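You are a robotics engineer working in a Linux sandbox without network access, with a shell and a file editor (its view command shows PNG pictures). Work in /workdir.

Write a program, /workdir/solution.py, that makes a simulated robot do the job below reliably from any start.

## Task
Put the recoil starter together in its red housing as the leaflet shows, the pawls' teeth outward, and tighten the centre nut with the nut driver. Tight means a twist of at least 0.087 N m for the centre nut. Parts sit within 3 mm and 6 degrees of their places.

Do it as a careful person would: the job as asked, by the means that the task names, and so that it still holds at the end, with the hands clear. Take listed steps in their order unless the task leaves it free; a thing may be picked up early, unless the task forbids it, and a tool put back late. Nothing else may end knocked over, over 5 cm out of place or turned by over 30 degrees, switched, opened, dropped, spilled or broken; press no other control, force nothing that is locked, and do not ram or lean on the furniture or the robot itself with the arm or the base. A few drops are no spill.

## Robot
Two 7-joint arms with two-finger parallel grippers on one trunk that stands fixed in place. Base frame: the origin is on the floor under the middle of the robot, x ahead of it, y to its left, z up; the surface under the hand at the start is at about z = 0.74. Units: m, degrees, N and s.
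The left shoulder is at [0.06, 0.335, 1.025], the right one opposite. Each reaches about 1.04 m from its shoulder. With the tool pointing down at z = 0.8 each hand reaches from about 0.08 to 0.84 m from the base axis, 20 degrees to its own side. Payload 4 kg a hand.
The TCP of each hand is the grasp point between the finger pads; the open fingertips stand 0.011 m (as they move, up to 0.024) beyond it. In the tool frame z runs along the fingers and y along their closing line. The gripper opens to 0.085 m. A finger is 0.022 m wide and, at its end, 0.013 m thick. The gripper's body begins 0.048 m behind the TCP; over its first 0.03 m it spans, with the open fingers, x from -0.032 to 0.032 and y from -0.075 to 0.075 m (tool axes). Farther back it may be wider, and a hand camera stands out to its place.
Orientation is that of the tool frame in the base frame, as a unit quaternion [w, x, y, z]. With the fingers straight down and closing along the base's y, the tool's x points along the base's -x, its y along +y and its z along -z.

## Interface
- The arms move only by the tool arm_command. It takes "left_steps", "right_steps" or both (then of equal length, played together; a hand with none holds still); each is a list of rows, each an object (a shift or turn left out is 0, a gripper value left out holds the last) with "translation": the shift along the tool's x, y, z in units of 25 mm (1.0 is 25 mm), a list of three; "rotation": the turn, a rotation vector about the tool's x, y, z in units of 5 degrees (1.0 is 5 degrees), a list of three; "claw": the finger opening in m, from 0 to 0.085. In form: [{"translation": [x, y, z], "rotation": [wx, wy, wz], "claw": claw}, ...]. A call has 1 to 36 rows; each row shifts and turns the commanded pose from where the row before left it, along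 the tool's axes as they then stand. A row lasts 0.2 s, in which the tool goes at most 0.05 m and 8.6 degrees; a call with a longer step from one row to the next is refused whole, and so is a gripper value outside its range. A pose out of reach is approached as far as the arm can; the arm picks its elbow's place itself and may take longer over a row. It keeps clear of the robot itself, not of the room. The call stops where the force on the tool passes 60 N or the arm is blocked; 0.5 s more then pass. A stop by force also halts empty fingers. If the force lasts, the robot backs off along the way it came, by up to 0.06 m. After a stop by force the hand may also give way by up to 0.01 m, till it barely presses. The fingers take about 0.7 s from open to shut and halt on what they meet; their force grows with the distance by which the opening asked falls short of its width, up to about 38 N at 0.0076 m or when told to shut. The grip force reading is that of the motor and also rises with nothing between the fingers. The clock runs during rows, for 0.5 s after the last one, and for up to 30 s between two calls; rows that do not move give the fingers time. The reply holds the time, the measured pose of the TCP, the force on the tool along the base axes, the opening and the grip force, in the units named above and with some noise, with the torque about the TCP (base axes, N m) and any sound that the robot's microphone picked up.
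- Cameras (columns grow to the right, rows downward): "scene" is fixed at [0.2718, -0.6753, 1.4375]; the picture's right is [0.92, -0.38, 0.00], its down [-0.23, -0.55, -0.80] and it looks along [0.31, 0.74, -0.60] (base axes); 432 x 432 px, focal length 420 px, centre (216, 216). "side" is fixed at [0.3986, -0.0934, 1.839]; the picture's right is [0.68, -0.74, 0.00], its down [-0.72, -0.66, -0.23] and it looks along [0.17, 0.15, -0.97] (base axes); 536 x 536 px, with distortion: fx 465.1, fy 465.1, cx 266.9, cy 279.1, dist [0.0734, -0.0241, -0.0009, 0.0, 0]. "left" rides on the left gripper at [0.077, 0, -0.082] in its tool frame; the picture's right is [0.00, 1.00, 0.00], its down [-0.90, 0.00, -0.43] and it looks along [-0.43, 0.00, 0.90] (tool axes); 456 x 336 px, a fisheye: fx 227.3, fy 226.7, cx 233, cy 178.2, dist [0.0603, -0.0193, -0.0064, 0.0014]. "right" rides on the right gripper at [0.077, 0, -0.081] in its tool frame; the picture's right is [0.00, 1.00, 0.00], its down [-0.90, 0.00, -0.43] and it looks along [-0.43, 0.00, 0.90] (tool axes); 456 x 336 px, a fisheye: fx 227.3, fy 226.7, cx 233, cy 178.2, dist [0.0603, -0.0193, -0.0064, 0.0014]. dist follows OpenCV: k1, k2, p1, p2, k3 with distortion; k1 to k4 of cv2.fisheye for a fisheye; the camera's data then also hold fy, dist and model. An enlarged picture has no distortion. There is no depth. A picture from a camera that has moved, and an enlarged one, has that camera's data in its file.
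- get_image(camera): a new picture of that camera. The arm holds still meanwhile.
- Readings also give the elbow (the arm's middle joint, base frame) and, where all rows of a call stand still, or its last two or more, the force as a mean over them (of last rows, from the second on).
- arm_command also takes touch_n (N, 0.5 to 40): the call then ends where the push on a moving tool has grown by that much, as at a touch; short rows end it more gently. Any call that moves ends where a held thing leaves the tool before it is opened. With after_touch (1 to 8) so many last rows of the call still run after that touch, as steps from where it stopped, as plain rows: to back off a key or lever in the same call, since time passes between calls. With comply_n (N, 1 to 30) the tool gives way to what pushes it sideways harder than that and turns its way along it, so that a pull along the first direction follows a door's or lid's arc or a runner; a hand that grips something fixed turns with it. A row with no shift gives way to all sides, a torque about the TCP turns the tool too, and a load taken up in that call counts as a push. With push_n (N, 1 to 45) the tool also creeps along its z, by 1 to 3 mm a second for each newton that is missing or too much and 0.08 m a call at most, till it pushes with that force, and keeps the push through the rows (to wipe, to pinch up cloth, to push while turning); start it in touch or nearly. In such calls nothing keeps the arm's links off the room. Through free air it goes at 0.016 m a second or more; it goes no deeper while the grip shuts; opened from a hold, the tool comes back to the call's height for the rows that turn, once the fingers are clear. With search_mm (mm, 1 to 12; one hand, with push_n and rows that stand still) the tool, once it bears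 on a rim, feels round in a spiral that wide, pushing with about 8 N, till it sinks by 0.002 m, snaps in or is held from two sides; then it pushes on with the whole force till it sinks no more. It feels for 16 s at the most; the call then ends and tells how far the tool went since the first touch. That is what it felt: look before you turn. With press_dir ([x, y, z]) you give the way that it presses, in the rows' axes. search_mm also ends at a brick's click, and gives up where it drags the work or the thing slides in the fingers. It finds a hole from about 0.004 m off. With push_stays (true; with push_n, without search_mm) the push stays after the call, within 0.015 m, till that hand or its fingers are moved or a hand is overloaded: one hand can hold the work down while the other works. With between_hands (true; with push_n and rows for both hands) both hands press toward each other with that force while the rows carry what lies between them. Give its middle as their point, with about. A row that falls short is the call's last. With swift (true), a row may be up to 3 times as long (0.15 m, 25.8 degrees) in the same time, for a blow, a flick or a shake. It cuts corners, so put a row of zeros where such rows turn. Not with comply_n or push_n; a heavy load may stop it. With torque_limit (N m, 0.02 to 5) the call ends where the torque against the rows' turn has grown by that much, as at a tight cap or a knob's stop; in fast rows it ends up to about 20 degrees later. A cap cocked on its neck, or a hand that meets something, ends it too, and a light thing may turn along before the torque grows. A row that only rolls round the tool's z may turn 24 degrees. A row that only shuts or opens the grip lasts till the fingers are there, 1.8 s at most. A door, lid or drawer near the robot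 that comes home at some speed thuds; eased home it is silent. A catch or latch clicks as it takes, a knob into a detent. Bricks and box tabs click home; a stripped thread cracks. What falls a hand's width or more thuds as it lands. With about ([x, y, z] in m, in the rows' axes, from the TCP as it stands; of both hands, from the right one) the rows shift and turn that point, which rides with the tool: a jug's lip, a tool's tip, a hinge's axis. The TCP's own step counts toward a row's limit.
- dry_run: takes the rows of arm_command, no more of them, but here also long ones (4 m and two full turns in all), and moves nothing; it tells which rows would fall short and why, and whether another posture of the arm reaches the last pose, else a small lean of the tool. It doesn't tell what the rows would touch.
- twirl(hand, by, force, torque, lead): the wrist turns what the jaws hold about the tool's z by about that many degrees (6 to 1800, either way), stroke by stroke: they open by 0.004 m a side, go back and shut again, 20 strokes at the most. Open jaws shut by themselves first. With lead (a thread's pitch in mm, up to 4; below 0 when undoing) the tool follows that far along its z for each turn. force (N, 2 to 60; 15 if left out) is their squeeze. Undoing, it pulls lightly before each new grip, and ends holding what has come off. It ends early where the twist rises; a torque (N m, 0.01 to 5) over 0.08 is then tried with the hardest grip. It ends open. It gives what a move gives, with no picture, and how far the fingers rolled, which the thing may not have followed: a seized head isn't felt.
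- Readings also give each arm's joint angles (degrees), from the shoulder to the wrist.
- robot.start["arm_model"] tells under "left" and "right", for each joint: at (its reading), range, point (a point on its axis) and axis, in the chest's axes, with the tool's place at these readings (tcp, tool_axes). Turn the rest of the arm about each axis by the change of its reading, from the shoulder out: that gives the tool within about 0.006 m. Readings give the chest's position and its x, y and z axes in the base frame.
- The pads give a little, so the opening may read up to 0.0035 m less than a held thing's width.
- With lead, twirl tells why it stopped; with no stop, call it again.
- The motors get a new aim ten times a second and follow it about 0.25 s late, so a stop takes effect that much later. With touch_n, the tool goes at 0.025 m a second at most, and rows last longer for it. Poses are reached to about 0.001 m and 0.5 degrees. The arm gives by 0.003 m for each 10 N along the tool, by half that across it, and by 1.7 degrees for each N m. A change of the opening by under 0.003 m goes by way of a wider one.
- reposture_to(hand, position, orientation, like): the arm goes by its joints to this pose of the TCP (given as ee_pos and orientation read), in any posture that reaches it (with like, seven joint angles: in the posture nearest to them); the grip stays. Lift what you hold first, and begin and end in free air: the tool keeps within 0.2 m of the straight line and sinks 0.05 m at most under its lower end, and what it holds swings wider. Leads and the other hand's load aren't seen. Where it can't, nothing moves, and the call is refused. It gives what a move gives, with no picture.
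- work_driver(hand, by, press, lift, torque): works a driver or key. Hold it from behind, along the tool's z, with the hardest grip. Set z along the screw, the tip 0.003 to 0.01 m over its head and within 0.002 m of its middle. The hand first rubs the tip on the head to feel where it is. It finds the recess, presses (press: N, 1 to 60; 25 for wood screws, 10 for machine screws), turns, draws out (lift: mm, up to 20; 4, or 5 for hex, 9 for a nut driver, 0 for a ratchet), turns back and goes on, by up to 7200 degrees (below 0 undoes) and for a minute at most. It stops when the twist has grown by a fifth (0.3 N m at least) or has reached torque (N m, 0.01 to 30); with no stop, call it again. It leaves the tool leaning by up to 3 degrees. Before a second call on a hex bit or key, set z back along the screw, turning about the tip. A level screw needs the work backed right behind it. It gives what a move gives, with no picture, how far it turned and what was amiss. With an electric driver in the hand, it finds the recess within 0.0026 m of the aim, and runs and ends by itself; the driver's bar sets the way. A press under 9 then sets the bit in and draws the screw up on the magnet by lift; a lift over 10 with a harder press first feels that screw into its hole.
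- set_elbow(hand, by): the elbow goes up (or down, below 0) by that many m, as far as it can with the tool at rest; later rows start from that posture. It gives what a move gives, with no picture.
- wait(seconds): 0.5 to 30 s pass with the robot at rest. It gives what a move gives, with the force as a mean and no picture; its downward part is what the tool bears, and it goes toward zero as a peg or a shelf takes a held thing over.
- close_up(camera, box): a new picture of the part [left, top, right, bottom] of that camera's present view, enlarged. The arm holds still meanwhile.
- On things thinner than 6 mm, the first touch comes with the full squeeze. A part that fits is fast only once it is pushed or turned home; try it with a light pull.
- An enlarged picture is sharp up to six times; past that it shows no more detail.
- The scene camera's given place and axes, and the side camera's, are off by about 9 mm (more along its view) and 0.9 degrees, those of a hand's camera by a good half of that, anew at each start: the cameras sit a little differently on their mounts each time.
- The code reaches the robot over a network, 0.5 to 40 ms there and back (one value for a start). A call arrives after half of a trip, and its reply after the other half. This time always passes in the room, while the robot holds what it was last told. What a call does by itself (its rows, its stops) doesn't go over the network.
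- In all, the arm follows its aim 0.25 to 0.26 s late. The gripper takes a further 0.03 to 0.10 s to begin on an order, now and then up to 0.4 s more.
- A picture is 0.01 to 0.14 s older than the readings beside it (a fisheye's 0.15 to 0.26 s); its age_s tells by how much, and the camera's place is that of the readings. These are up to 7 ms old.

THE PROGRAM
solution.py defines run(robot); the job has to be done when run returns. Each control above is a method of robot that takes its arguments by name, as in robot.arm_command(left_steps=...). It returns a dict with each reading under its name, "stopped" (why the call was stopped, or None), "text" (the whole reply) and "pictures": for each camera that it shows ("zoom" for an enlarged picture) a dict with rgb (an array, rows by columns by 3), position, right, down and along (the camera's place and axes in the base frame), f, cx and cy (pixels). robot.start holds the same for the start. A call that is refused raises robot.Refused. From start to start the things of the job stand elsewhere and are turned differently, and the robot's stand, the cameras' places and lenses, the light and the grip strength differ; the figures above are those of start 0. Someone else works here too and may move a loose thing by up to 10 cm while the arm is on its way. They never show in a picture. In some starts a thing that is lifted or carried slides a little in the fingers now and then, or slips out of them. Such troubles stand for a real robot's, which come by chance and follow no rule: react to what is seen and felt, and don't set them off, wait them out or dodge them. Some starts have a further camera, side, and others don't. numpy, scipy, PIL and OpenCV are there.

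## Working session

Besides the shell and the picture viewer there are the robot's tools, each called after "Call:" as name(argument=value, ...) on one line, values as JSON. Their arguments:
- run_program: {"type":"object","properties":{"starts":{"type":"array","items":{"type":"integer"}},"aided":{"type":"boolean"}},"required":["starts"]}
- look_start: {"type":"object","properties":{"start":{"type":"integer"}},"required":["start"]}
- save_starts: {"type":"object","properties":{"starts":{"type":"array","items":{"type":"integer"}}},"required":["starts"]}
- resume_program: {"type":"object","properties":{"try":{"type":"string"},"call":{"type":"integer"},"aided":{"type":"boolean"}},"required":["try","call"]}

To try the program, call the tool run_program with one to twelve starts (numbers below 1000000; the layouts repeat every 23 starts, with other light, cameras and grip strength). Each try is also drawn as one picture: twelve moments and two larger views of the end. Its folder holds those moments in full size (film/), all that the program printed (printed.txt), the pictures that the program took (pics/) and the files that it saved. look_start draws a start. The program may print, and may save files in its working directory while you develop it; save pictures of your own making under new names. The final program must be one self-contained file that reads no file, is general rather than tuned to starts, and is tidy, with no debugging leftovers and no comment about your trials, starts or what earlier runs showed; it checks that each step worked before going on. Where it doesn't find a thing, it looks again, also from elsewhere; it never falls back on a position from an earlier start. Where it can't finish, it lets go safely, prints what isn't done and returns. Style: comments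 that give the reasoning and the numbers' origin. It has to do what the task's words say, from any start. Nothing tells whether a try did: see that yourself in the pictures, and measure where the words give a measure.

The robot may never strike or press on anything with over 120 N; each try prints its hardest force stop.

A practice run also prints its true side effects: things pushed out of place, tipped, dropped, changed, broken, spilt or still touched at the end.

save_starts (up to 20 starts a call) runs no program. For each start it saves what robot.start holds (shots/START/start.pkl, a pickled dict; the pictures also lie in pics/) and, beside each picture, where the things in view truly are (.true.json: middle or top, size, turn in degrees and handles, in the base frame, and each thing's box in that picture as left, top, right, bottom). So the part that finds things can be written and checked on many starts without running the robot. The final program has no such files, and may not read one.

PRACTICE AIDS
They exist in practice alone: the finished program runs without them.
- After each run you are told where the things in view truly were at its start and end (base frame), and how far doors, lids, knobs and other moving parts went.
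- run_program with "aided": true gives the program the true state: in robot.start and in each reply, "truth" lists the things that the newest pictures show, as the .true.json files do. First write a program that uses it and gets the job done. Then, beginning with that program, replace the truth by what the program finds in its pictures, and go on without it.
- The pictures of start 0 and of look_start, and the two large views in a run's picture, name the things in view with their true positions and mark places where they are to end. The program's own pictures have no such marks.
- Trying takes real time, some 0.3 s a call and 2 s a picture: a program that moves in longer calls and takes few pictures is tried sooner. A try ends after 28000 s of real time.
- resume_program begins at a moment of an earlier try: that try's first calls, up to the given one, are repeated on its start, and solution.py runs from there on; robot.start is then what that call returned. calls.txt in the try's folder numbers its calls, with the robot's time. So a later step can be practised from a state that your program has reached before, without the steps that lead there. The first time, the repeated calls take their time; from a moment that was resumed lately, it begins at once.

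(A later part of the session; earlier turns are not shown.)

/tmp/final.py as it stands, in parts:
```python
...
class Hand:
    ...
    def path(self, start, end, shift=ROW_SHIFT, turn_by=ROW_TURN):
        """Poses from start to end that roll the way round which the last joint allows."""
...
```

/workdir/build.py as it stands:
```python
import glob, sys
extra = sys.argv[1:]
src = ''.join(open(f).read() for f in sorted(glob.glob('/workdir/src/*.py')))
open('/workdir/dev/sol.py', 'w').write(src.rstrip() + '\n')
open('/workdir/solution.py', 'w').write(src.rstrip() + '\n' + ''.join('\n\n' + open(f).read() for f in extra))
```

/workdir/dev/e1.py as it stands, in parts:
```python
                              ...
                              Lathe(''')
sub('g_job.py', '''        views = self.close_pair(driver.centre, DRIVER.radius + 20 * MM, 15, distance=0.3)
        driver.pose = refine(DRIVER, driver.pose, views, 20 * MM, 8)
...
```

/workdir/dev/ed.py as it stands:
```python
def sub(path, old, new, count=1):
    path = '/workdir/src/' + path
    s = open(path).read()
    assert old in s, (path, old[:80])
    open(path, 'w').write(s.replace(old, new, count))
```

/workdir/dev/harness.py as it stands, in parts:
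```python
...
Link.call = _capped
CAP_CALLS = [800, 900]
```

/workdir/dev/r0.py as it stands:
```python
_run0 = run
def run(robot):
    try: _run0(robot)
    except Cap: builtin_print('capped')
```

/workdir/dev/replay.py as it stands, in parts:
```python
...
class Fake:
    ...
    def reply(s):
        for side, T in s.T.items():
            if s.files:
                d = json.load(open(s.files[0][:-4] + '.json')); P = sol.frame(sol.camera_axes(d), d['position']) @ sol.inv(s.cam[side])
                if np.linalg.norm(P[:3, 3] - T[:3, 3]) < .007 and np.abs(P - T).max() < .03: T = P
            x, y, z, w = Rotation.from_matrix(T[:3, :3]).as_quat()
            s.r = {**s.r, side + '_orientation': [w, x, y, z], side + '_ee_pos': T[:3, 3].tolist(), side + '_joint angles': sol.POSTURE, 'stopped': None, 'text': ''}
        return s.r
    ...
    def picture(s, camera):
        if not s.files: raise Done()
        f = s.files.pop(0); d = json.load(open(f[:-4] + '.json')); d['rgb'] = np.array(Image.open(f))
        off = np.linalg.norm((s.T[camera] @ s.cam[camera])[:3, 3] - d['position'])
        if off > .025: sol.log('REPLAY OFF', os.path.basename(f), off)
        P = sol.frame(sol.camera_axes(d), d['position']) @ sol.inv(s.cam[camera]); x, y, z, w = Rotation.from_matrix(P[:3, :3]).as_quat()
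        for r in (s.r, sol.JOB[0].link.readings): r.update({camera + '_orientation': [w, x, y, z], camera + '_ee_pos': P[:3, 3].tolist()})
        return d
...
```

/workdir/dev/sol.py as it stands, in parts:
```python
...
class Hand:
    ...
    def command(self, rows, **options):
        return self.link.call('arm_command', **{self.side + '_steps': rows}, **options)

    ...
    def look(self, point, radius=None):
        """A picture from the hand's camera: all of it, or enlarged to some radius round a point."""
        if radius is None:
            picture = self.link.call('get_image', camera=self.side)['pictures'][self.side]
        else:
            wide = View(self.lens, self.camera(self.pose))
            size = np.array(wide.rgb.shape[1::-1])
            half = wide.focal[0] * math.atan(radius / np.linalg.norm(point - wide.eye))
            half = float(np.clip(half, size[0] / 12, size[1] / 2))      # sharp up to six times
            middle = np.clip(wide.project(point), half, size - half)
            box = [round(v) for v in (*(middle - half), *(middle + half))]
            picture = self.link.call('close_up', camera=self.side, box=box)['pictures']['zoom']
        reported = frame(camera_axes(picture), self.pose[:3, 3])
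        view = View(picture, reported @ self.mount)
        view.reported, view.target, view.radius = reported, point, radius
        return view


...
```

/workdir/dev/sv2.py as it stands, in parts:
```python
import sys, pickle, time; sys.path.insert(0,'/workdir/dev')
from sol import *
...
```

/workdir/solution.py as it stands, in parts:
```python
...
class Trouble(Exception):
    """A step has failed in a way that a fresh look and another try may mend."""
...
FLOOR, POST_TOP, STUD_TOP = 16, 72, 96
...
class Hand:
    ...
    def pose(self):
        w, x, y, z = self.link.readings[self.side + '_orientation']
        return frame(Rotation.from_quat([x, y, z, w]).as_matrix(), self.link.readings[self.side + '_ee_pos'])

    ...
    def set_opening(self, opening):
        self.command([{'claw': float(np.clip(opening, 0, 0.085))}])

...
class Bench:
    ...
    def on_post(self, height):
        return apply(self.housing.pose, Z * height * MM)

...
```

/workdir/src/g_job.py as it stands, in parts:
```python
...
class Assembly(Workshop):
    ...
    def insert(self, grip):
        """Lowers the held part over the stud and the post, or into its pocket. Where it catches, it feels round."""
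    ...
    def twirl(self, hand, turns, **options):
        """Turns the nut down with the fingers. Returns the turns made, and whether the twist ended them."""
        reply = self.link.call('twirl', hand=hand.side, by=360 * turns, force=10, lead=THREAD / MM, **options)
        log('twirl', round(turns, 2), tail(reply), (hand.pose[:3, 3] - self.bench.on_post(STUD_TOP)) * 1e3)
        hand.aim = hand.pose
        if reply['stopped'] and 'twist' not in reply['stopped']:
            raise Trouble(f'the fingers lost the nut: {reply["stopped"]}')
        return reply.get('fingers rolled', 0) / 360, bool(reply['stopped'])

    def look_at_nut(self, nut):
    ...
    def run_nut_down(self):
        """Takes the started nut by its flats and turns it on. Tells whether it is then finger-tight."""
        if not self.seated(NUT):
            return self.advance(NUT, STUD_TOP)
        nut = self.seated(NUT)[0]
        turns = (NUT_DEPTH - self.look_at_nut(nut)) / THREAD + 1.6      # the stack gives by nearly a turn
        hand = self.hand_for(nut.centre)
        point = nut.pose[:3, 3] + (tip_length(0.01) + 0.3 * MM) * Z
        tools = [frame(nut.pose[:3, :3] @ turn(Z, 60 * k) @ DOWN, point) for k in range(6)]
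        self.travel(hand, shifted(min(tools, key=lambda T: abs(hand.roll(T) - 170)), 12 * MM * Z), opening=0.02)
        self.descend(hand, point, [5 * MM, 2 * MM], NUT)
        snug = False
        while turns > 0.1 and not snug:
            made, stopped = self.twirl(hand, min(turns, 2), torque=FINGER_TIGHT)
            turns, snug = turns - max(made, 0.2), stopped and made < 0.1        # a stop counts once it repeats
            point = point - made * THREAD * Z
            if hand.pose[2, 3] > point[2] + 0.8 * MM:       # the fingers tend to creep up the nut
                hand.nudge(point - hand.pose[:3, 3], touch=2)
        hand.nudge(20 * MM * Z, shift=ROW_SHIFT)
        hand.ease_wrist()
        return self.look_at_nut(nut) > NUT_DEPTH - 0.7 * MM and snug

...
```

```bash
cd /workdir && cp solution.py final_v2.py && rm -rf src_bak_9 && cp -r src src_bak_9 && grep -n "log(\|checkpoint\|keep\b\|keep_\|truth\|pickle\|open(\|traceback\|TODO\|start [0-9]\|runs\b\|trial\|tried\|earlier" solution.py | cut -c1-170; python3 -m pyflakes solution.py 2>&1 | head; grep -n "#" solution.py | sed 's/^\([0-9]*\):.*#/\1 #/' | cut -c1-150 | grep -iv "# ---" | head -150
```

```text
252:        keep = ~self.hides(P, own_eye, np.geomspace(0.4 * MM, 2 * self.radius, 14))
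253:        P, D = apply(T, P[keep]), D[keep] @ T[:3, :3].T
255:            keep = ~shape.hides(apply(inv(pose), P), apply(inv(pose), eye), np.arange(2, 90, 2) * MM)
256:            P, D = P[keep], D[keep]
327:# The driver's origin is the mouth of its socket; z runs to the end of the handle, which is 34 mm wide and
487:    return cv2.GaussianBlur(np.log(rgb.astype(np.float32) + 25), (0, 0), blur)
507:        keep = view.inside(uv)
508:        if keep.sum() < 8:
512:        scores.append((lookup(field, uv[None, keep])[0] * doubled(normals[keep])).sum(1).mean())
582:            keep = view.inside(uv, 4)
583:            if keep.sum() < 4:
585:            P, uv, normals = P[keep], uv[keep], normals[keep]
1156:        """Enters a large thing if the tiles round it bear it out. The nearly square holder is tried all four ways."""
1367:    def is_open(shift):
1626:# Where a part is tried next if it catches. The closest fit, the pawl's, leaves 0.9 mm to each side.
1821:        """Starts the held nut on the stud's thread. The fingers keep hold till a light pull shows that it has caught."""
python3.13: No module named pyflakes
28 # fingers down, closing along y, camera on the robot's side
109 # Shapes are given in millimetres, with the origin under their middle and z up as assembled.
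284 # The sizes are those of the edges as they show; the edges are bevelled by about 0.3 mm.
285 # A disc that lies upside down topples right way up once it has been turned 25 degrees past standing on its edge.
289 # on the cassette's top
298 # M6: 10 mm across the flats, corners on x
304 # the pockets lie on the reel's x axis
311 # The pawl is a bar along y, rounded at -y. Its tooth points along x and is flush with the bar's top.
312 # It stays upright only if it is set down squarely, but topples safely onto its broad back.
327 # The driver's origin is the mouth of its socket; z runs to the end of the handle, which is 34 mm wide and
328 # 30 mm high as it lies. It rests on the socket and the handle, so its axis rises by 2.5 degrees.
341 # Heights on the housing count from the table top, and one ear points along -x.
343 # 18 dark slots, the first at 10 degrees
353 # The holder is a board with two ribs along y, on which the washers lie, and a peg.
361 # The leaflet is an A3 sheet that rises along x from its lower edge, which is the y axis.
476 # the slack of a thing that lies on a known level
477 # the table's brush marks and the cameras' grain stay below this step per blur radius
528 # What sets the small parts off from table, wood and housing: orange, bright metal, blue, and black glinting coils.
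593 # Of the steps along each normal, the clear and near one is taken.
608 # an edge is taken to be good to 0.5 mm, as neighbouring points err together
648 # of twins, the nearer
656 # A few edges would agree by chance, so most of the thing has to be in sight.
701 # shoulder to wrist, leaving the elbow bent by some 17 degrees
702 # A hand's roll counts from where its camera faces the shoulder and grows as the camera swings inward.
703 # The last joint ends near 0 and 350, so all work keeps to this range and never crosses its ends.
705 # joint angles with the elbow up and the wrist unwound
707 # a picture matches the readings only once the arm has stood for this long
742 # the commanded pose, from which the rows count
743 # how it holds a part, while it does
744 # whether the arm has run into a joint's end or the like
748 # The camera's true pose, relative to the TCP and the reported camera axes. Calibration corrects it.
796 # the elbow is up and somewhat out
797 # the wrist bends by 117 degrees at most
842 # The readings scatter by 0.5 mm round the commanded pose; a part of the difference is real drift.
858 # the arms are mirror images
888 # sharp up to six times
906 # a whole slot is 5 x 28 mm
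951 # the agreement at which a part is believed even in an odd place or attitude
952 # degrees by which a part must be tilted to count as leaning on something
953 # how much too low a part may seem where its shadow is taken for its lower edge
954 # how far the table's edges are from the post of the screwed-down housing
960 # seen from close by, and not disturbed since
993 # the tool's poses in grips that went wrong
1064 # it may lean on something
1069 # its outline is the same either way up
1073 # It neither sinks into the table or a neighbour, nor floats.
1111 # the cassette's black hub and coils look just like it
1134 # the flat discs look quite different then
1149 # Long straight edges fit a shape just as well a little farther on; a real part does not.
1164 # only the ribs tell its front from its back
1179 # it shows in three or four views, with about 0.7 in each
1185 # above the table, for the lowest point of a hand and its load
1186 # clears any loose part, even one that has been moved unseen
1187 # how far each finger opens to let go
1188 # The pads' ends ride up over an edge unless they pass it by some 3 mm. The steel washer is thinner than that,
1189 # so where it lies flat only the pads' corners get hold of it, with the hand tilted far over.
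1198 # the thing's own direction that is to point down as it is let go
1199 # the tool's pose as it takes the thing
1200 # the thing's pose in the tool frame
1201 # how far the thing falls when it is let go, because the hand can go no lower
1202 # between the thing and each open finger
1203 # where the thing is to end
1204 # whether that is its seat
1237 # The hand follows the slope of a leaning part. Else the pads square the part up as they close.
1239 # under the fingertips; thin parts leave less to spare
1248 # The patch's middle lies u along the pads' width and v behind their ends.
1253 # the pads square the thing up
1255 # else the wrist's housing meets the table
1308 # The stud meets the palm before the two lowest parts are home, so they slide the last bit down the post.
1313 # The nut is set on with the wrist in the middle of its range, so that it can be turned at once.
1325 # with the fingers straight down, a hand reaches 0.70 from its shoulder
1343 # it is turned about the fingers' closing line
1351 # its yaw may have been the hindrance
1365 # more than that is of no use
1378 # till it just touches
1385 # The agreement that confirms a part. True ones gave from 0.52 (the nut on its side) to 0.96.
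1395 # the one over the table comes first
1431 # The arm cuts corners, so it climbs a row early and sinks a row late.
1477 # of its 0.021 square metres
1485 # Rolling and leaning the hand fixes the camera's place; views to either side fix its turn about the view.
1510 # the picture's long side then lies along x
1513 # the fingers are cut off
1539 # else glare or a wall may have spoilt this side's view
1549 # one end may lie on something, which views from across it show best
1569 # too large for one close view, but plain enough in the tiles
1584 # The large things go first, as their edges and holes look like the small ones.
1623 # The leaflet's order, with the height of each part's underside above the table (mm).
1626 # Where a part is tried next if it catches. The closest fit, the pawl's, leaves 0.9 mm to each side.
1628 # the pitch of M6, and how far down the stud the nut meets the washer
1629 # N m, under half of the final twist: the tightening is left to the driver
1630 # degrees that the hand turns before the reel follows
1631 # asking for this much less than a part's width gives the full grip, with 3 mm to spare
1647 # The reel's block lies along the board; it is set a little ahead, as the nut will drag it round.
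1656 # along the pads' faces, if the hand leans
1671 # From 45 mm up the camera still sees past the fingers, and shows whether the thing has been moved.
1682 # till it is seen to hold
1686 # The pads centre and square the thing; along their faces it stays where it lay.
1705 # A part may slide along the pads or swing about the closing line, but hardly moves otherwise.
1760 # it may have lagged behind
1771 # Each step corrects the backlash that the one before has shown.
1773 # from here on it can slide home alone
1793 # the cassette's rings look just like its edges, so its colour has to show too
1794 # an empty seat gives 0.45 at most
1827 # Of the pull, 3 N only take off the push. A loose nut rises by most of the way.
1845 # the stack gives by nearly a turn
1854 # a stop counts once it repeats
1856 # the fingers tend to creep up the nut
1873 # The pads take the last 11 mm of the block, which leaves them 3 mm clear of the guide plate.
1942 # the next look at the stud settles it
1949 # A driver that lies on the table cannot be taken from behind, as the wrist would be in the table. It is taken
1950 # from the side instead, by the waist of its handle, where it neither rolls nor creeps out of the pads. The hand
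1951 # then swings round the post with it, which the wrist allows from 90 to 14 degrees off the line from the shoulder.
1952 # Merely to move the driver it may be taken by the shaft, near its centre of mass, where the fingers need less room.
1953 # places along the driver
1955 # a place to grip, and the hand's slant toward the handle's end
1957 # the fingertips pass the driver's axis by no more than the table allows when it lies flat
1959 # from the stud's top down to the finger-tight nut's underside
1960 # the stud leaves the socket 2.2 mm to each side
1961 # half the nut's height; a socket that leans on the nut is at most 1.4 mm below its top
1962 # N m: the 0.087 asked for, plus what side forces on the socket add to the wrist's reading
1991 # the thick neck leaves the pads' ends sooner
1999 # at the goal, a touch of the table only ends the move
2018 # the knuckles stand out by 53 mm
2064 # The helper lies level and points at the driver, so that its camera has all of it in view.
2074 # Straight under the socket, the nut would be cut off by the edge of the hand's own picture.
2104 # The socket's corners lie within 20 degrees of the driver's x axis, so it starts that far short of the nut's.
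2132 # it is on the stud, or has ridden over the corner
2142 # what is left of the lean is taken out in the first rows
2153 # The rim is kept off the washer, which would drag the reel round.
2156 # one stop may be a catch; a tight nut stops it again after it has been eased
2167 # it takes three or four strokes; after many misses a fresh grip does better
2251 # The driver's strokes drag the reel on by 3 to 7 degrees.
2255 # 32 mm from the post and with 1.6 mm of play, the pawls are within 3 mm if the reel is within 2.5 degrees.
2278 # in a row
```

```bash
cd /workdir && cat > /tmp/e4.py <<'EOF'
import sys
sys.path.insert(0, '/workdir/dev')
from ed import sub
sub('g_job.py', "# The agreement that confirms a part. True ones gave from 0.52 (the nut on its side) to 0.96.",
    "# The agreement that confirms a part. Less is asked of the small ones, whose edges run together in a picture.")
sub('g_job.py', "# an empty seat gives 0.45 at most", "# more than an empty seat's edges give")
EOF
python3 /tmp/e4.py; python3 final.py; cp solution.py final_v2.py; rm -rf src_bak_9; cp -r src src_bak_9; sed -n 1183,1382p solution.py
```

```text
unbound: set()
unused: set()
attributes set only: set()
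long lines: [] lines 2318
# ---------------------------------------------------------------------------------------------- planning

TRAVEL_HEIGHT = (STUD_TOP + 15) * MM    # above the table, for the lowest point of a hand and its load
CARRY_HEIGHT = 40 * MM                  # clears any loose part, even one that has been moved unseen
RELEASE_PLAY = 2.5 * MM                 # how far each finger opens to let go
# The pads' ends ride up over an edge unless they pass it by some 3 mm. The steel washer is thinner than that,
# so where it lies flat only the pads' corners get hold of it, with the hand tilted far over.
FULL_BITE, SKIM_TILT = 3.7 * MM, 56


class Grip:
    """A way for a hand to take a thing, and to let it go elsewhere."""

    def __init__(self, hand, thing, width, tool, hold, drop, play, down=-Z):
        self.hand, self.thing, self.width = hand, thing, width
        self.down = down        # the thing's own direction that is to point down as it is let go
        self.tool = tool        # the tool's pose as it takes the thing
        self.hold = hold        # the thing's pose in the tool frame
        self.drop = drop        # how far the thing falls when it is let go, because the hand can go no lower
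        self.play = play        # between the thing and each open finger
        self.goal = None        # where the thing is to end
        self.fitting = False    # whether that is its seat

    @property
    def load(self):
        """Points on the held thing, in the tool frame."""
        return apply(self.hold, self.thing.shape.skin)

    @property
    def skims(self):
        return self.thing.shape is STEEL_WASHER and angle(self.tool[:3, 2], -Z) > SKIM_TILT - 1

    def holds(self):
        return self.hand.opening > max(self.width - 5 * MM, 1.5 * MM)


def can_work(bench, hand, tool):
    """Whether a hand reaches a pose and the travelling height above it."""
    above = shifted(tool, Z * (bench.table + TRAVEL_HEIGHT + 35 * MM - tool[2, 3]))
    return hand.reaches(tool) and hand.reaches(above)


def placings(bench, thing, pinch, down, sunk, tilts, leans):
    """Where the pads can sit on a thing: (cost, tool, hold, drop), with the cost roughly in millimetres.

    The thing is to be set down with its own direction down pointing down, sunk into a pocket by so much.
    The tool tilts about its closing line and leans across it."""
    axis = thing.pose[:3, :3] @ pinch.axis
    if abs(axis[2]) > (0.65 if thing.tilt > LEANING else 0.3) or pinch.ledge and down[2] > -0.9:
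        return
    closing, own_middle = unit(axis * (1, 1, 0)), pinch.patch.mean(0)
    middle = apply(thing.pose, own_middle)
    beside = max(bench.support(middle + k * closing * (pinch.width / 2 + 4 * MM), thing)[0] for k in (1, -1))
    floor = min(beside, thing.bottom)
    # The hand follows the slope of a leaning part. Else the pads square the part up as they close.
    slope = swing(closing, axis) if thing.tilt > LEANING else np.eye(3)
    gap = min(0.8 * MM, 0.12 * thing.shape.height)      # under the fingertips; thin parts leave less to spare
    pads = box_corners(gripper_boxes(pinch.width, 4 * MM)[[0, 1, 4, 5]])
    tip = tip_length(pinch.width)
    if thing.shape is STEEL_WASHER and middle[2] - beside < 2.5 * MM:
        for sign, way in itertools.product((1, -1), (1, -1)):
            R = turn(Z, heading(sign * closing) - 90) @ DOWN @ turn(Y, way * SKIM_TILT)
            tool = frame(R, np.array([*middle[:2], beside + 0.8 * MM]) - R @ (-way * 11 * MM, 0, tip))
            yield 20.0, tool, inv(tool) @ thing.pose, 0.0
        return
    # The patch's middle lies u along the pads' width and v behind their ends.
    u, v = np.meshgrid(np.arange(-8, 9, 2) * MM, np.arange(-2, 12, 0.2) * MM, indexing='ij')
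    spots = np.dstack([u, 0 * u, tip - v])
    for sign, tilt in itertools.product((1, -1), tilts):
        square = turn(Z, heading(sign * closing) - 90) @ DOWN @ turn(Y, tilt)
        held = square.T @ swing(axis, closing) @ thing.pose[:3, :3]       # the pads square the thing up
        up = -held @ down
        if angle(up, -Z) > (62 if thing.shape.radius > 0.025 else 56):      # else the wrist's housing meets the table
            continue
        patch = (pinch.patch - own_middle) @ held.T
        inside, behind = 11 * MM - np.abs(u[..., None] + patch[:, 0]), v[..., None] - patch[:, 2]
        bite = np.clip(np.minimum(inside / (2 * MM), behind / FULL_BITE), 0, 1).mean(2)
        underside = ((thing.shape.skin - own_middle) @ held.T @ up).min() + spots @ up
        drop = np.maximum(0, underside + max(sunk, pinch.ledge) + gap - (pads @ up).min())
        cost = (10 * (1 - bite) + (1.2 * drop + 0.25 * np.abs(u) + 0.05 * v) / MM
                + 0.05 * abs(tilt) + 0.002 * (tilt ** 2 + angle(up, -Z) ** 2) + 0.1 * angle(closing, axis))
        for lean in leans:
            R = turn(np.cross(closing, Z), lean) @ slope @ square
            allowed = ((middle[2] + (pads @ R[2]).min() - spots @ R[2] > floor + gap) & (bite > 0.1)
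                       & (drop <= (0 if pinch.ledge else 4 * MM)))
            costs = np.where(allowed, cost + 0.4 * abs(lean), np.inf)
            for i, j in enumerate(costs.argmin(1)):
                if allowed[i, j]:
                    yield (costs[i, j], frame(R, middle - R @ spots[i, j]),
                           frame(held, spots[i, j] - held @ own_middle), drop[i, j])


def grips(bench, hands, thing, ways, *manner):
    """The grips for some (pinch, down) ways in which a hand touches nothing else, the best first."""
    options = []
    for pinch, down in ways:
        for cost, tool, hold, drop in placings(bench, thing, pinch, down, *manner):
            for rank, hand in enumerate(hands):
                if np.linalg.norm(hand.arm(tool)) < ARM_REACH:
                    handicap = cost + rank + 0.005 * abs(hand.roll(tool) - 60)
                    options += [(handicap + extra, Grip(hand, thing, pinch.width, tool, hold, drop, play, down))
                                for extra, play in ((0, 4 * MM), (3, 2 * MM))]
    for _, grip in sorted(options, key=lambda option: option[0])[:4000]:
        if (can_work(bench, grip.hand, grip.tool) and not bench.has_failed(grip.tool)
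                and box_distance(grip.load, gripper_boxes(grip.width + 2 * MM)).min() > 0
                and bench.is_clear(grip.tool, gripper_boxes(grip.width, grip.play), 0.75 * grip.play, thing)):
            yield grip


def choose_goal(bench, grip, goals, lifts, twist=0):
    """Gives a grip the goal that needs the least lift, and a roll nearest to twist. Tells whether there is one."""
    hand, boxes = grip.hand, gripper_boxes(grip.width, RELEASE_PLAY)
    tools = [tool for tool in (goal @ inv(grip.hold) for goal in goals) if can_work(bench, hand, tool)]
    tools.sort(key=lambda tool: abs(abs(hand.roll(tool) - hand.roll(grip.tool)) - twist))
    for lift, tool in itertools.product(lifts, tools):
        if bench.is_clear(shifted(tool, Z * (grip.drop + lift)), boxes, 1.5 * MM, grip.thing):
            grip.goal, grip.drop = tool @ grip.hold, grip.drop + lift
            return True
    return False


def plan_fitting(bench, hands, thing, goals):
    """A grip that brings an upright part to one of its seats, or None."""
    shape = thing.shape
    tilts = [0] if shape in (NUT, PAWL) else [0, 8, -8, 16, -16, 24, -24]
    # The stud meets the palm before the two lowest parts are home, so they slide the last bit down the post.
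    lifts = np.arange(18 if shape in (CASSETTE, BLUE_WASHER) else 1) * MM
    ways = [(pinch, -Z) for pinch in shape.pinches if not pinch.rough]
    options = grips(bench, hands, thing, ways, POCKET_DEPTH * MM * (shape is PAWL), tilts, [0])
    for grip in itertools.islice(options, 300):
        # The nut is set on with the wrist in the middle of its range, so that it can be turned at once.
        suited = [T for T in goals if shape is not NUT or abs(grip.hand.roll(T @ inv(grip.hold)) - 170) < 20]
        if choose_goal(bench, grip, suited, lifts):
            grip.fitting = True
            return grip
    return None


def choose_spot(bench, hands, grip, spots, twist, lifts=(0.0,)):
    """Gives a grip a goal on a free spot, from where one of the hands can later fit the thing."""
    thing = grip.thing

    def strain(hand, point):        # with the fingers straight down, a hand reaches 0.70 from its shoulder
        return max(0.0, flat_distance(hand.shoulder, point) - 0.67)

    def awkwardness(spot):
        fitting = min(strain(hand, spot) + 3 * strain(hand, bench.on_post(0)) for hand in hands)
        return flat_distance(spot, thing.centre) + 20 * (fitting + strain(grip.hand, spot))

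    for spot in sorted(spots, key=awkwardness)[:40:8]:
        goals = [thing.shape.resting(turn(Z, yaw) @ swing(grip.down, -Z), spot, spot[2]) for yaw in range(0, 360, 20)]
        if choose_goal(bench, grip, goals, lifts, twist):
            return True
    return False


def plan_move(bench, hands, thing, flip):
    """A grip that sets a thing down on a free spot, as it lies or turned onto its next side; or None."""
    rest = thing.rest
    ways = [(pinch, rest.down) for pinch in thing.shape.pinches]
    if flip:        # it is turned about the fingers' closing line
        whole = angle(rest.down, rest.onto)
        ways = [(pinch, turn(axis, whole - rest.short) @ rest.down)
                for pinch in thing.shape.pinches for axis in (pinch.axis, -pinch.axis)
                if angle(turn(axis, whole) @ rest.down, rest.onto) < 10]
    spots = list(bench.free_spots(thing))
    tilts = range(-56, 57, 7 if flip else 14)
    for grip in itertools.islice(grips(bench, hands, thing, ways, 0, tilts, [0, 6, -6, 12, -12]), 60):
        if choose_spot(bench, hands, grip, spots, 0 if flip else 40):       # its yaw may have been the hindrance
            return grip
    return None


def plan_drag(bench, hands, thing):
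    """For a thing that leaves the fingers no room: how the shut fingertips can bear on it and slide it clear.

    Returns (hand, tool, shift), or None."""
    skin, boxes = thing.skin(), gripper_boxes(0)
    walls = np.vstack([other.skin() for other in bench.things if other is not thing])
    walls = cKDTree(walls[walls[:, 2] > thing.bottom + 2 * MM, :2])

    def room(shift):
        return min(walls.query((skin + shift)[:, :2])[0].min(), 0.03)       # more than that is of no use

    def is_open(shift):
        feet = 0.3 * thing.centre + 0.7 * skin[::len(skin) // 9] + shift
        return (all(abs(bench.support(point, thing)[0] - thing.bottom) < 2 * MM for point in feet)
                and all(room(s * shift) > min(room(0), 2 * MM) - 0.5 * MM for s in np.linspace(0, 1, 12)))

    shifts = [length * MM * turn(Z, a) @ X for length in (15, 25, 35) for a in range(0, 360, 20)]
    shifts = sorted(filter(is_open, shifts), key=lambda shift: 0.2 * np.linalg.norm(shift) - room(shift))
    crown = skin[skin[:, 2] > skin[:, 2].max() - MM].mean(0)
    offsets = sorted(itertools.product(range(-9, 10, 3), (-4, 0, 4), [0]), key=np.linalg.norm)
    for shift, lean, offset, hand, roll in itertools.product(shifts[:4], (0, 14), offsets, hands, range(30, 210, 15)):
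        tool = frame(hand.orientation(crown, roll, lean), crown) @ frame(p=np.array(offset) * MM - tip_length(0) * Z)
        tool = shifted(tool, -Z * box_distance(apply(inv(tool), skin), boxes).min())        # till it just touches
        if all(can_work(bench, hand, T) and bench.is_clear(T, boxes, 2 * MM, thing)
               for T in (shifted(tool, s * shift) for s in (0, 0.5, 1))):
            return hand, tool, shift
    return None
```

Call:
run_program(starts=[37,46,50,56])

```text
start 37: the program ran to its end; ended at 1315 s after 631 calls; force stops 0; side effects: none; picture: runs/065_start37/film.png
truly, at the start (base frame, m): spring cassette middle [0.666, 0.162, 0.746], turned -105.0 degrees; blue thrust washer middle [0.714, -0.295, 0.766], turned -94.0 degrees; rope reel middle [0.75, 0.304, 0.755], turned -102.0 degrees; orange pawl middle [0.519, -0.395, 0.747], turned 74.0 degrees; orange pawl middle [0.599, -0.395, 0.763], turned 65.0 degrees; friction spring middle [0.66, -0.443, 0.762], turned -67.0 degrees; guide plate middle [0.841, -0.385, 0.746], turned -61.0 degrees; steel washer middle [0.71, -0.355, 0.765], turned -94.0 degrees; centre nut middle [0.514, -0.296, 0.742], turned 42.0 degrees; starter parts holder middle [0.661, -0.352, 0.752], turned -94.0 degrees
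truly, at the end (base frame, m): spring cassette middle [0.655, -0.05, 0.762], turned 0.0 degrees; blue thrust washer middle [0.656, -0.05, 0.77], turned -59.0 degrees; rope reel middle [0.656, -0.05, 0.788], turned -91.0 degrees; orange pawl middle [0.656, -0.018, 0.805], turned 89.0 degrees; orange pawl middle [0.655, -0.082, 0.805], turned -91.0 degrees; friction spring middle [0.656, -0.05, 0.808], turned -71.0 degrees; guide plate middle [0.656, -0.05, 0.82], turned -42.0 degrees; steel washer middle [0.655, -0.051, 0.827], turned -74.0 degrees; centre nut middle [0.655, -0.05, 0.83], turned -161.0 degrees; starter parts holder middle [0.661, -0.352, 0.752], turned -94.0 degrees
Trying again, as the left hand stopped in row 11 (left hand): the held thing left the tool; the commanded pose is now the measured one.
Trying again, as the spring cassette was not where it was thought to be.
Trying again, as the right hand stopped in row 20 (right hand): the held thing left the tool; the commanded pose is now the measured one.
Trying again, as the pawl was not where it was thought to be.
The starter is assembled and its nut is tight.

start 46: the program ran to its end; ended at 1060 s after 523 calls; force stops 0; side effects: none; picture: runs/065_start46/film.png
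truly, at the start (base frame, m): spring cassette middle [0.786, 0.215, 0.746], turned -82.0 degrees; blue thrust washer middle [0.606, -0.195, 0.766], turned -96.0 degrees; rope reel middle [0.55, 0.326, 0.755], turned 129.0 degrees; orange pawl middle [0.548, -0.09, 0.747], turned -138.0 degrees; orange pawl middle [0.467, -0.045, 0.759], turned 25.0 degrees; friction spring middle [0.722, -0.149, 0.746], turned -138.0 degrees; guide plate middle [0.745, -0.275, 0.746], turned -115.0 degrees; steel washer middle [0.599, -0.255, 0.765], turned -96.0 degrees; centre nut middle [0.77, -0.126, 0.742], turned -126.0 degrees; starter parts holder middle [0.55, -0.25, 0.752], turned -96.0 degrees
truly, at the end (base frame, m): spring cassette middle [0.555, 0.051, 0.762], turned -98.0 degrees; blue thrust washer middle [0.555, 0.051, 0.77], turned -78.0 degrees; rope reel middle [0.555, 0.05, 0.788], turned 90.0 degrees; orange pawl middle [0.555, 0.018, 0.805], turned -90.0 degrees; orange pawl middle [0.554, 0.082, 0.805], turned 90.0 degrees; friction spring middle [0.555, 0.05, 0.808], turned -158.0 degrees; guide plate middle [0.556, 0.05, 0.82], turned -89.0 degrees; steel washer middle [0.555, 0.051, 0.827], turned -77.0 degrees; centre nut middle [0.555, 0.05, 0.83], turned 91.0 degrees; starter parts holder middle [0.55, -0.25, 0.752], turned -96.0 degrees
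Trying again, as the rope reel is no longer where it was.
Trying again, as the rope reel was not where it was thought to be.
The starter is assembled and its nut is tight.

start 50: the program ran to its end; ended at 1184 s after 589 calls; force stops 0; side effects: none; picture: runs/065_start50/film.png
truly, at the start (base frame, m): spring cassette middle [0.745, 0.377, 0.746], turned -116.0 degrees; blue thrust washer middle [0.622, -0.075, 0.766], turned -86.0 degrees; rope reel middle [0.505, 0.409, 0.755], turned -175.0 degrees; orange pawl middle [0.786, -0.053, 0.744], turned 112.0 degrees; orange pawl middle [0.526, 0.186, 0.763], turned 49.0 degrees; friction spring middle [0.701, -0.113, 0.747], turned -68.0 degrees; guide plate middle [0.736, -0.091, 0.746], turned -168.0 degrees; steel washer middle [0.626, -0.135, 0.765], turned -86.0 degrees; centre nut middle [0.424, -0.194, 0.742], turned 167.0 degrees; starter parts holder middle [0.576, -0.138, 0.752], turned -86.0 degrees; nut driver middle [0.741, 0.201, 0.755], turned -81.0 degrees
truly, at the end (base frame, m): spring cassette middle [0.555, 0.15, 0.762], turned -137.0 degrees; blue thrust washer middle [0.555, 0.15, 0.77], turned -70.0 degrees; rope reel middle [0.554, 0.15, 0.787], turned 89.0 degrees; orange pawl middle [0.553, 0.118, 0.805], turned -90.0 degrees; orange pawl middle [0.555, 0.182, 0.805], turned 89.0 degrees; friction spring middle [0.555, 0.15, 0.808], turned -36.0 degrees; guide plate middle [0.555, 0.149, 0.82], turned -156.0 degrees; steel washer middle [0.555, 0.149, 0.827], turned -49.0 degrees; centre nut middle [0.555, 0.15, 0.83], turned 141.0 degrees
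Trying again, as the fingers lost the nut: the arm has no room for the strokes.
Trying again, as the left hand stopped in row 1 (left hand): the held thing left the tool; the commanded pose is now the measured one.
Trying again, as the left hand fell short.
The starter is assembled and its nut is tight.

start 56: the program ran to its end; ended at 1145 s after 520 calls; force stops 0; side effects: none; picture: runs/065_start56/film.png
truly, at the start (base frame, m): spring cassette middle [0.75, 0.335, 0.746], turned 11.0 degrees; blue thrust washer middle [0.58, -0.16, 0.766], turned -99.0 degrees; rope reel middle [0.532, 0.332, 0.755], turned 56.0 degrees; orange pawl middle [0.596, 0.132, 0.763], turned 136.0 degrees; orange pawl middle [0.686, -0.173, 0.747], turned -14.0 degrees; friction spring middle [0.77, -0.088, 0.746], turned 164.0 degrees; guide plate middle [0.765, -0.22, 0.746], turned 172.0 degrees; steel washer middle [0.571, -0.219, 0.765], turned -99.0 degrees; starter parts holder middle [0.522, -0.211, 0.752], turned -99.0 degrees
truly, at the end (base frame, m): spring cassette middle [0.554, 0.1, 0.762], turned -14.0 degrees; blue thrust washer middle [0.555, 0.1, 0.77], turned -81.0 degrees; rope reel middle [0.556, 0.1, 0.788], turned 91.0 degrees; orange pawl middle [0.555, 0.132, 0.805], turned 93.0 degrees; orange pawl middle [0.556, 0.069, 0.805], turned -88.0 degrees; friction spring middle [0.555, 0.101, 0.808], turned -152.0 degrees; guide plate middle [0.555, 0.1, 0.82], turned -162.0 degrees; steel washer middle [0.555, 0.1, 0.827], turned -56.0 degrees; centre nut middle [0.555, 0.1, 0.83], turned -146.0 degrees; starter parts holder middle [0.522, -0.211, 0.752], turned -99.0 degrees
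Trying again, as the pawl is no longer where it was.
Trying again, as the pawl was not where it was thought to be.
Trying again, as the centre nut is no longer where it was.
The starter is assembled and its nut is tight.
```

View /workdir/runs/065_start50/film.png

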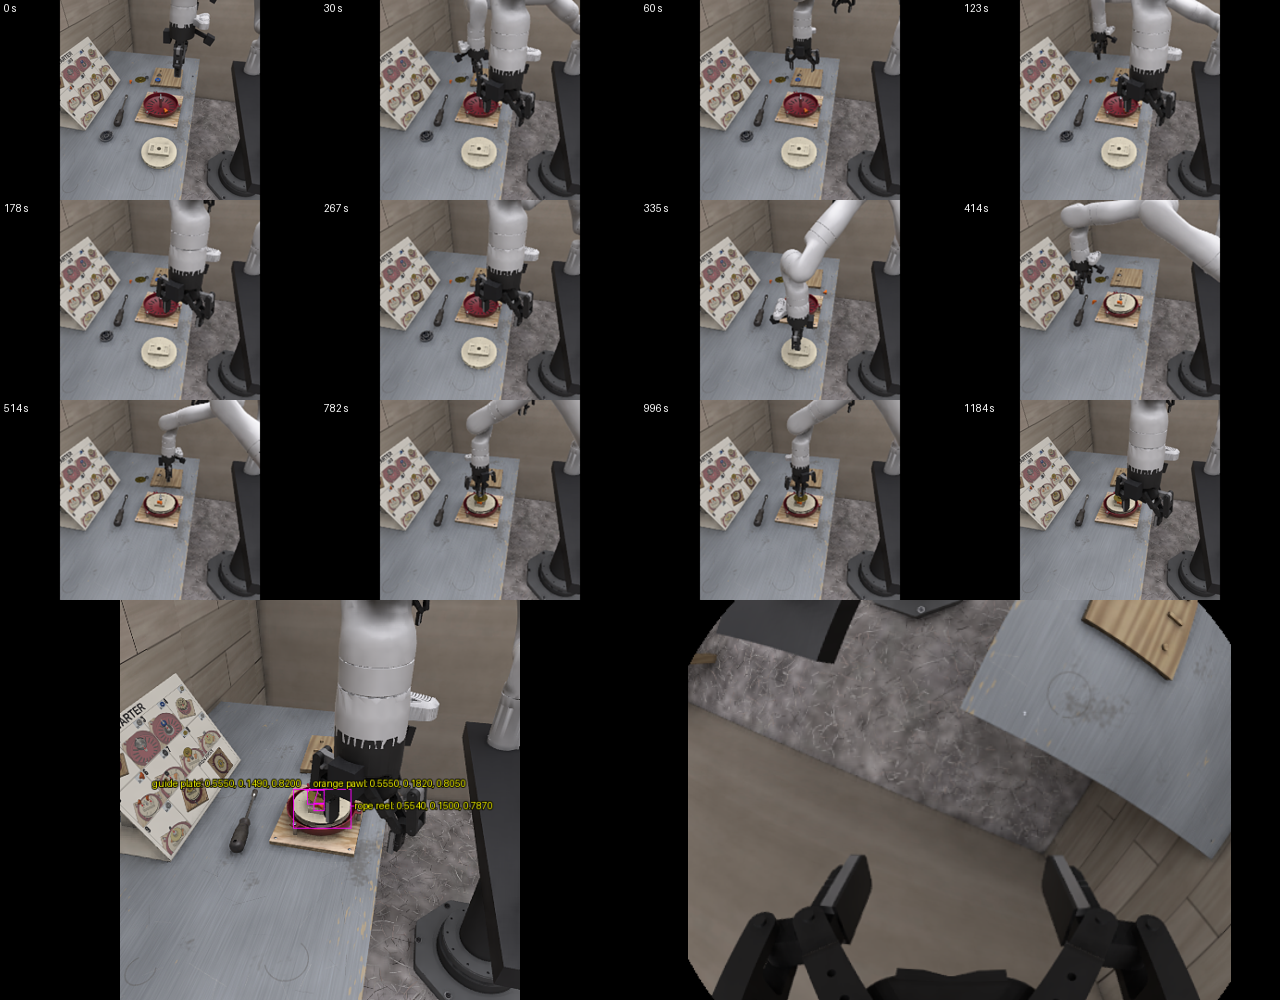

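```bash
cd /workdir; awk '{print}' runs/065_start50/calls.txt | sed -n 330,589p | awk '{printf "%s:%s:%s  ", $1,$2,$4} END {print ""}' | sed 's/arm_command/a/g; s/close_up/C/g' | fold -w 200; ls runs/065_start50/pics | tail -50 | grep png | tr '\n' ' '; cat runs/065_start50/printed.txt
```

```text
330:585.5:a  331:585.5:C  332:586.5:a  333:587.4:a  334:588.1:a  335:589.9:a  336:590.6:a  337:591.5:a  338:592.2:a  339:596.6:a  340:599.7:a  341:599.7:C  342:601.6:a  343:601.7:C  344:604.9:a  345:6
08.8:a  346:608.8:C  347:609.8:a  348:610.8:a  349:611.7:a  350:612.6:a  351:616.7:a  352:616.8:C  353:617.5:a  354:618.4:a  355:619.3:a  356:620.4:a  357:621.3:a  358:622.1:a  359:627.2:a  360:630.3:
a  361:630.3:C  362:632.2:a  363:632.3:C  364:635.8:a  365:635.8:C  366:636.8:a  367:637.9:a  368:638.8:a  369:639.9:a  370:645.1:a  371:645.1:C  372:645.9:a  373:646.7:a  374:647.4:a  375:648.1:a  37
6:649.1:a  377:653.0:a  378:654.9:a  379:656.0:a  380:709.3:twirl  381:710.5:a  382:711.4:a  383:712.7:a  384:717.4:a  385:717.4:C  386:719.4:a  387:719.4:C  388:724.1:a  389:724.8:a  390:725.5:a  391
:726.3:a  392:727.0:a  393:782.5:twirl  394:841.9:twirl  395:873.0:twirl  396:874.3:a  397:875.0:a  398:875.8:a  399:876.5:a  400:877.8:a  401:879.1:a  402:884.5:reposture_to  403:885.3:a  404:886.0:a
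  405:888.5:a  406:888.5:get_image  407:888.6:C  408:888.6:C  409:888.6:C  410:891.0:a  411:891.0:get_image  412:891.0:C  413:891.0:C  414:891.0:C  415:893.4:a  416:893.4:get_image  417:893.4:C  418:8
93.4:C  419:893.4:C  420:895.8:a  421:895.8:get_image  422:895.8:C  423:895.8:C  424:895.9:C  425:898.8:a  426:903.1:a  427:903.1:get_image  428:903.1:C  429:903.1:C  430:903.1:C  431:905.5:a  432:905
.5:get_image  433:905.5:C  434:905.5:C  435:905.6:C  436:937.5:a  437:940.6:a  438:940.6:C  439:942.6:a  440:942.6:C  441:948.4:a  442:949.1:a  443:949.9:a  444:950.6:a  445:951.3:a  446:963.7:twirl  
447:964.7:a  448:965.4:a  449:966.7:a  450:968.9:a  451:968.9:C  452:970.8:a  453:970.8:C  454:973.3:a  455:973.3:C  456:975.2:a  457:975.3:C  458:980.6:a  459:981.3:a  460:982.1:a  461:982.8:a  462:9
84.3:a  463:996.2:twirl  464:996.9:a  465:998.4:a  466:1003.3:a  467:1003.3:C  468:1006.0:a  469:1006.0:C  470:1008.8:a  471:1008.8:C  472:1010.7:a  473:1010.7:C  474:1015.7:a  475:1016.4:a  476:1017.
5:a  477:1018.2:a  478:1019.0:a  479:1019.9:a  480:1021.0:a  481:1021.9:a  482:1026.0:a  483:1026.1:C  484:1028.0:a  485:1028.0:C  486:1032.2:a  487:1032.2:C  488:1034.4:a  489:1034.4:C  490:1044.1:a 
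 491:1044.1:C  492:1044.9:a  493:1047.5:a  494:1048.5:a  495:1049.2:a  496:1050.4:a  497:1051.9:a  498:1057.5:a  499:1062.3:a  500:1064.5:a  501:1064.5:C  502:1064.5:C  503:1064.8:C  504:1064.8:C  505
:1066.9:a  506:1067.8:a  507:1068.5:a  508:1069.8:a  509:1070.9:a  510:1072.6:a  511:1074.4:a  512:1075.9:a  513:1076.8:a  514:1079.2:a  515:1080.1:a  516:1081.2:a  517:1085.2:a  518:1085.2:C  519:108
5.2:C  520:1085.5:C  521:1085.5:C  522:1087.5:a  523:1088.4:a  524:1089.1:a  525:1090.4:a  526:1091.5:a  527:1093.2:a  528:1095.0:a  529:1096.7:a  530:1098.2:a  531:1098.9:a  532:1101.1:a  533:1102.0:
a  534:1103.2:a  535:1107.1:a  536:1107.1:C  537:1107.1:C  538:1107.4:C  539:1107.5:C  540:1109.5:a  541:1110.4:a  542:1111.1:a  543:1112.4:a  544:1113.5:a  545:1115.2:a  546:1117.0:a  547:1118.7:a  5
48:1120.2:a  549:1121.1:a  550:1123.3:a  551:1124.2:a  552:1125.3:a  553:1129.3:a  554:1129.3:C  555:1129.3:C  556:1129.6:C  557:1129.6:C  558:1131.6:a  559:1132.3:a  560:1133.0:a  561:1134.1:a  562:1
135.2:a  563:1136.9:a  564:1138.6:a  565:1140.2:a  566:1141.1:a  567:1142.5:a  568:1143.5:a  569:1144.5:a  570:1145.4:a  571:1146.7:a  572:1151.6:a  573:1156.3:a  574:1158.0:a  575:1160.8:a  576:1161.
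7:a  577:1162.8:a  578:1167.0:a  579:1167.0:C  580:1169.1:a  581:1169.1:C  582:1174.9:a  583:1174.9:C  584:1176.8:a  585:1176.9:C  586:1179.5:a  587:1180.3:a  588:1183.2:a  589:1183.9:a  
527_zoom.png 529_zoom.png 531_zoom.png 533_zoom.png 535_zoom.png 546_zoom.png 547_zoom.png 548_zoom.png 549_zoom.png 563_zoom.png 564_zoom.png 565_zoom.png 566_zoom.png 582_zoom.png 583_zoom.png 584_zoom.png 585_zoom.png 600_zoom.png 601_zoom.png 602_zoom.png 603_zoom.png 626_zoom.png 628_zoom.png 630_zoom.png 632_zoom.png Trying again, as the fingers lost the nut: the arm has no room for the strokes.
Trying again, as the left hand stopped in row 1 (left hand): the held thing left the tool; the commanded pose is now the measured one.
Trying again, as the left hand fell short.
The starter is assembled and its nut is tight.
```

```bash
cd /workdir && cat > /tmp/e5.py <<'EOF'
import sys
sys.path.insert(0, '/workdir/dev')
from ed import sub
sub('g_job.py', '''        """Turns the nut down with the fingers. Returns the turns made, and whether the twist ended them."""''',
    '''        """Turns the nut down with the fingers. Returns the turns made, and why they ended early or None."""''')
sub('g_job.py', """(hand.pose[:3, 3] - self.bench.on_post(STUD_TOP)) * 1e3)
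        hand.aim = hand.pose
        if reply['stopped'] and 'twist' not in reply['stopped']:
            raise Trouble(f'the fingers lost the nut: {reply["stopped"]}')
        return reply.get('fingers rolled', 0) / 360, bool(reply['stopped'])
""", """(hand.pose[:3, 3] - self.bench.on_post(STUD_TOP)) * 1e3, hand.joints, hand.opening)
        hand.aim = hand.pose
        return reply.get('fingers rolled', 0) / 360, reply['stopped']
""")
sub('g_job.py', """            turns, snug = turns - max(made, 0.2), stopped and made < 0.1        # a stop counts once it repeats
""", """            if stopped and 'twist' not in stopped:      # the wrist may have run out of room, which a fresh grip mends
                hand.set_opening(0.02)
                break
            turns, snug = turns - max(made, 0.2), stopped and made < 0.1        # a stop counts once it repeats
""")
EOF
python3 /tmp/e5.py; python3 build.py dev/harness.py dev/r0.py; sed -i 's/CAP_CALLS = \[800, 900\]/CAP_CALLS = [1100, 1500]/' solution.py; grep -n "CAP_CALLS =" solution.py
```

```text
2462:CAP_CALLS = [1100, 1500]
```

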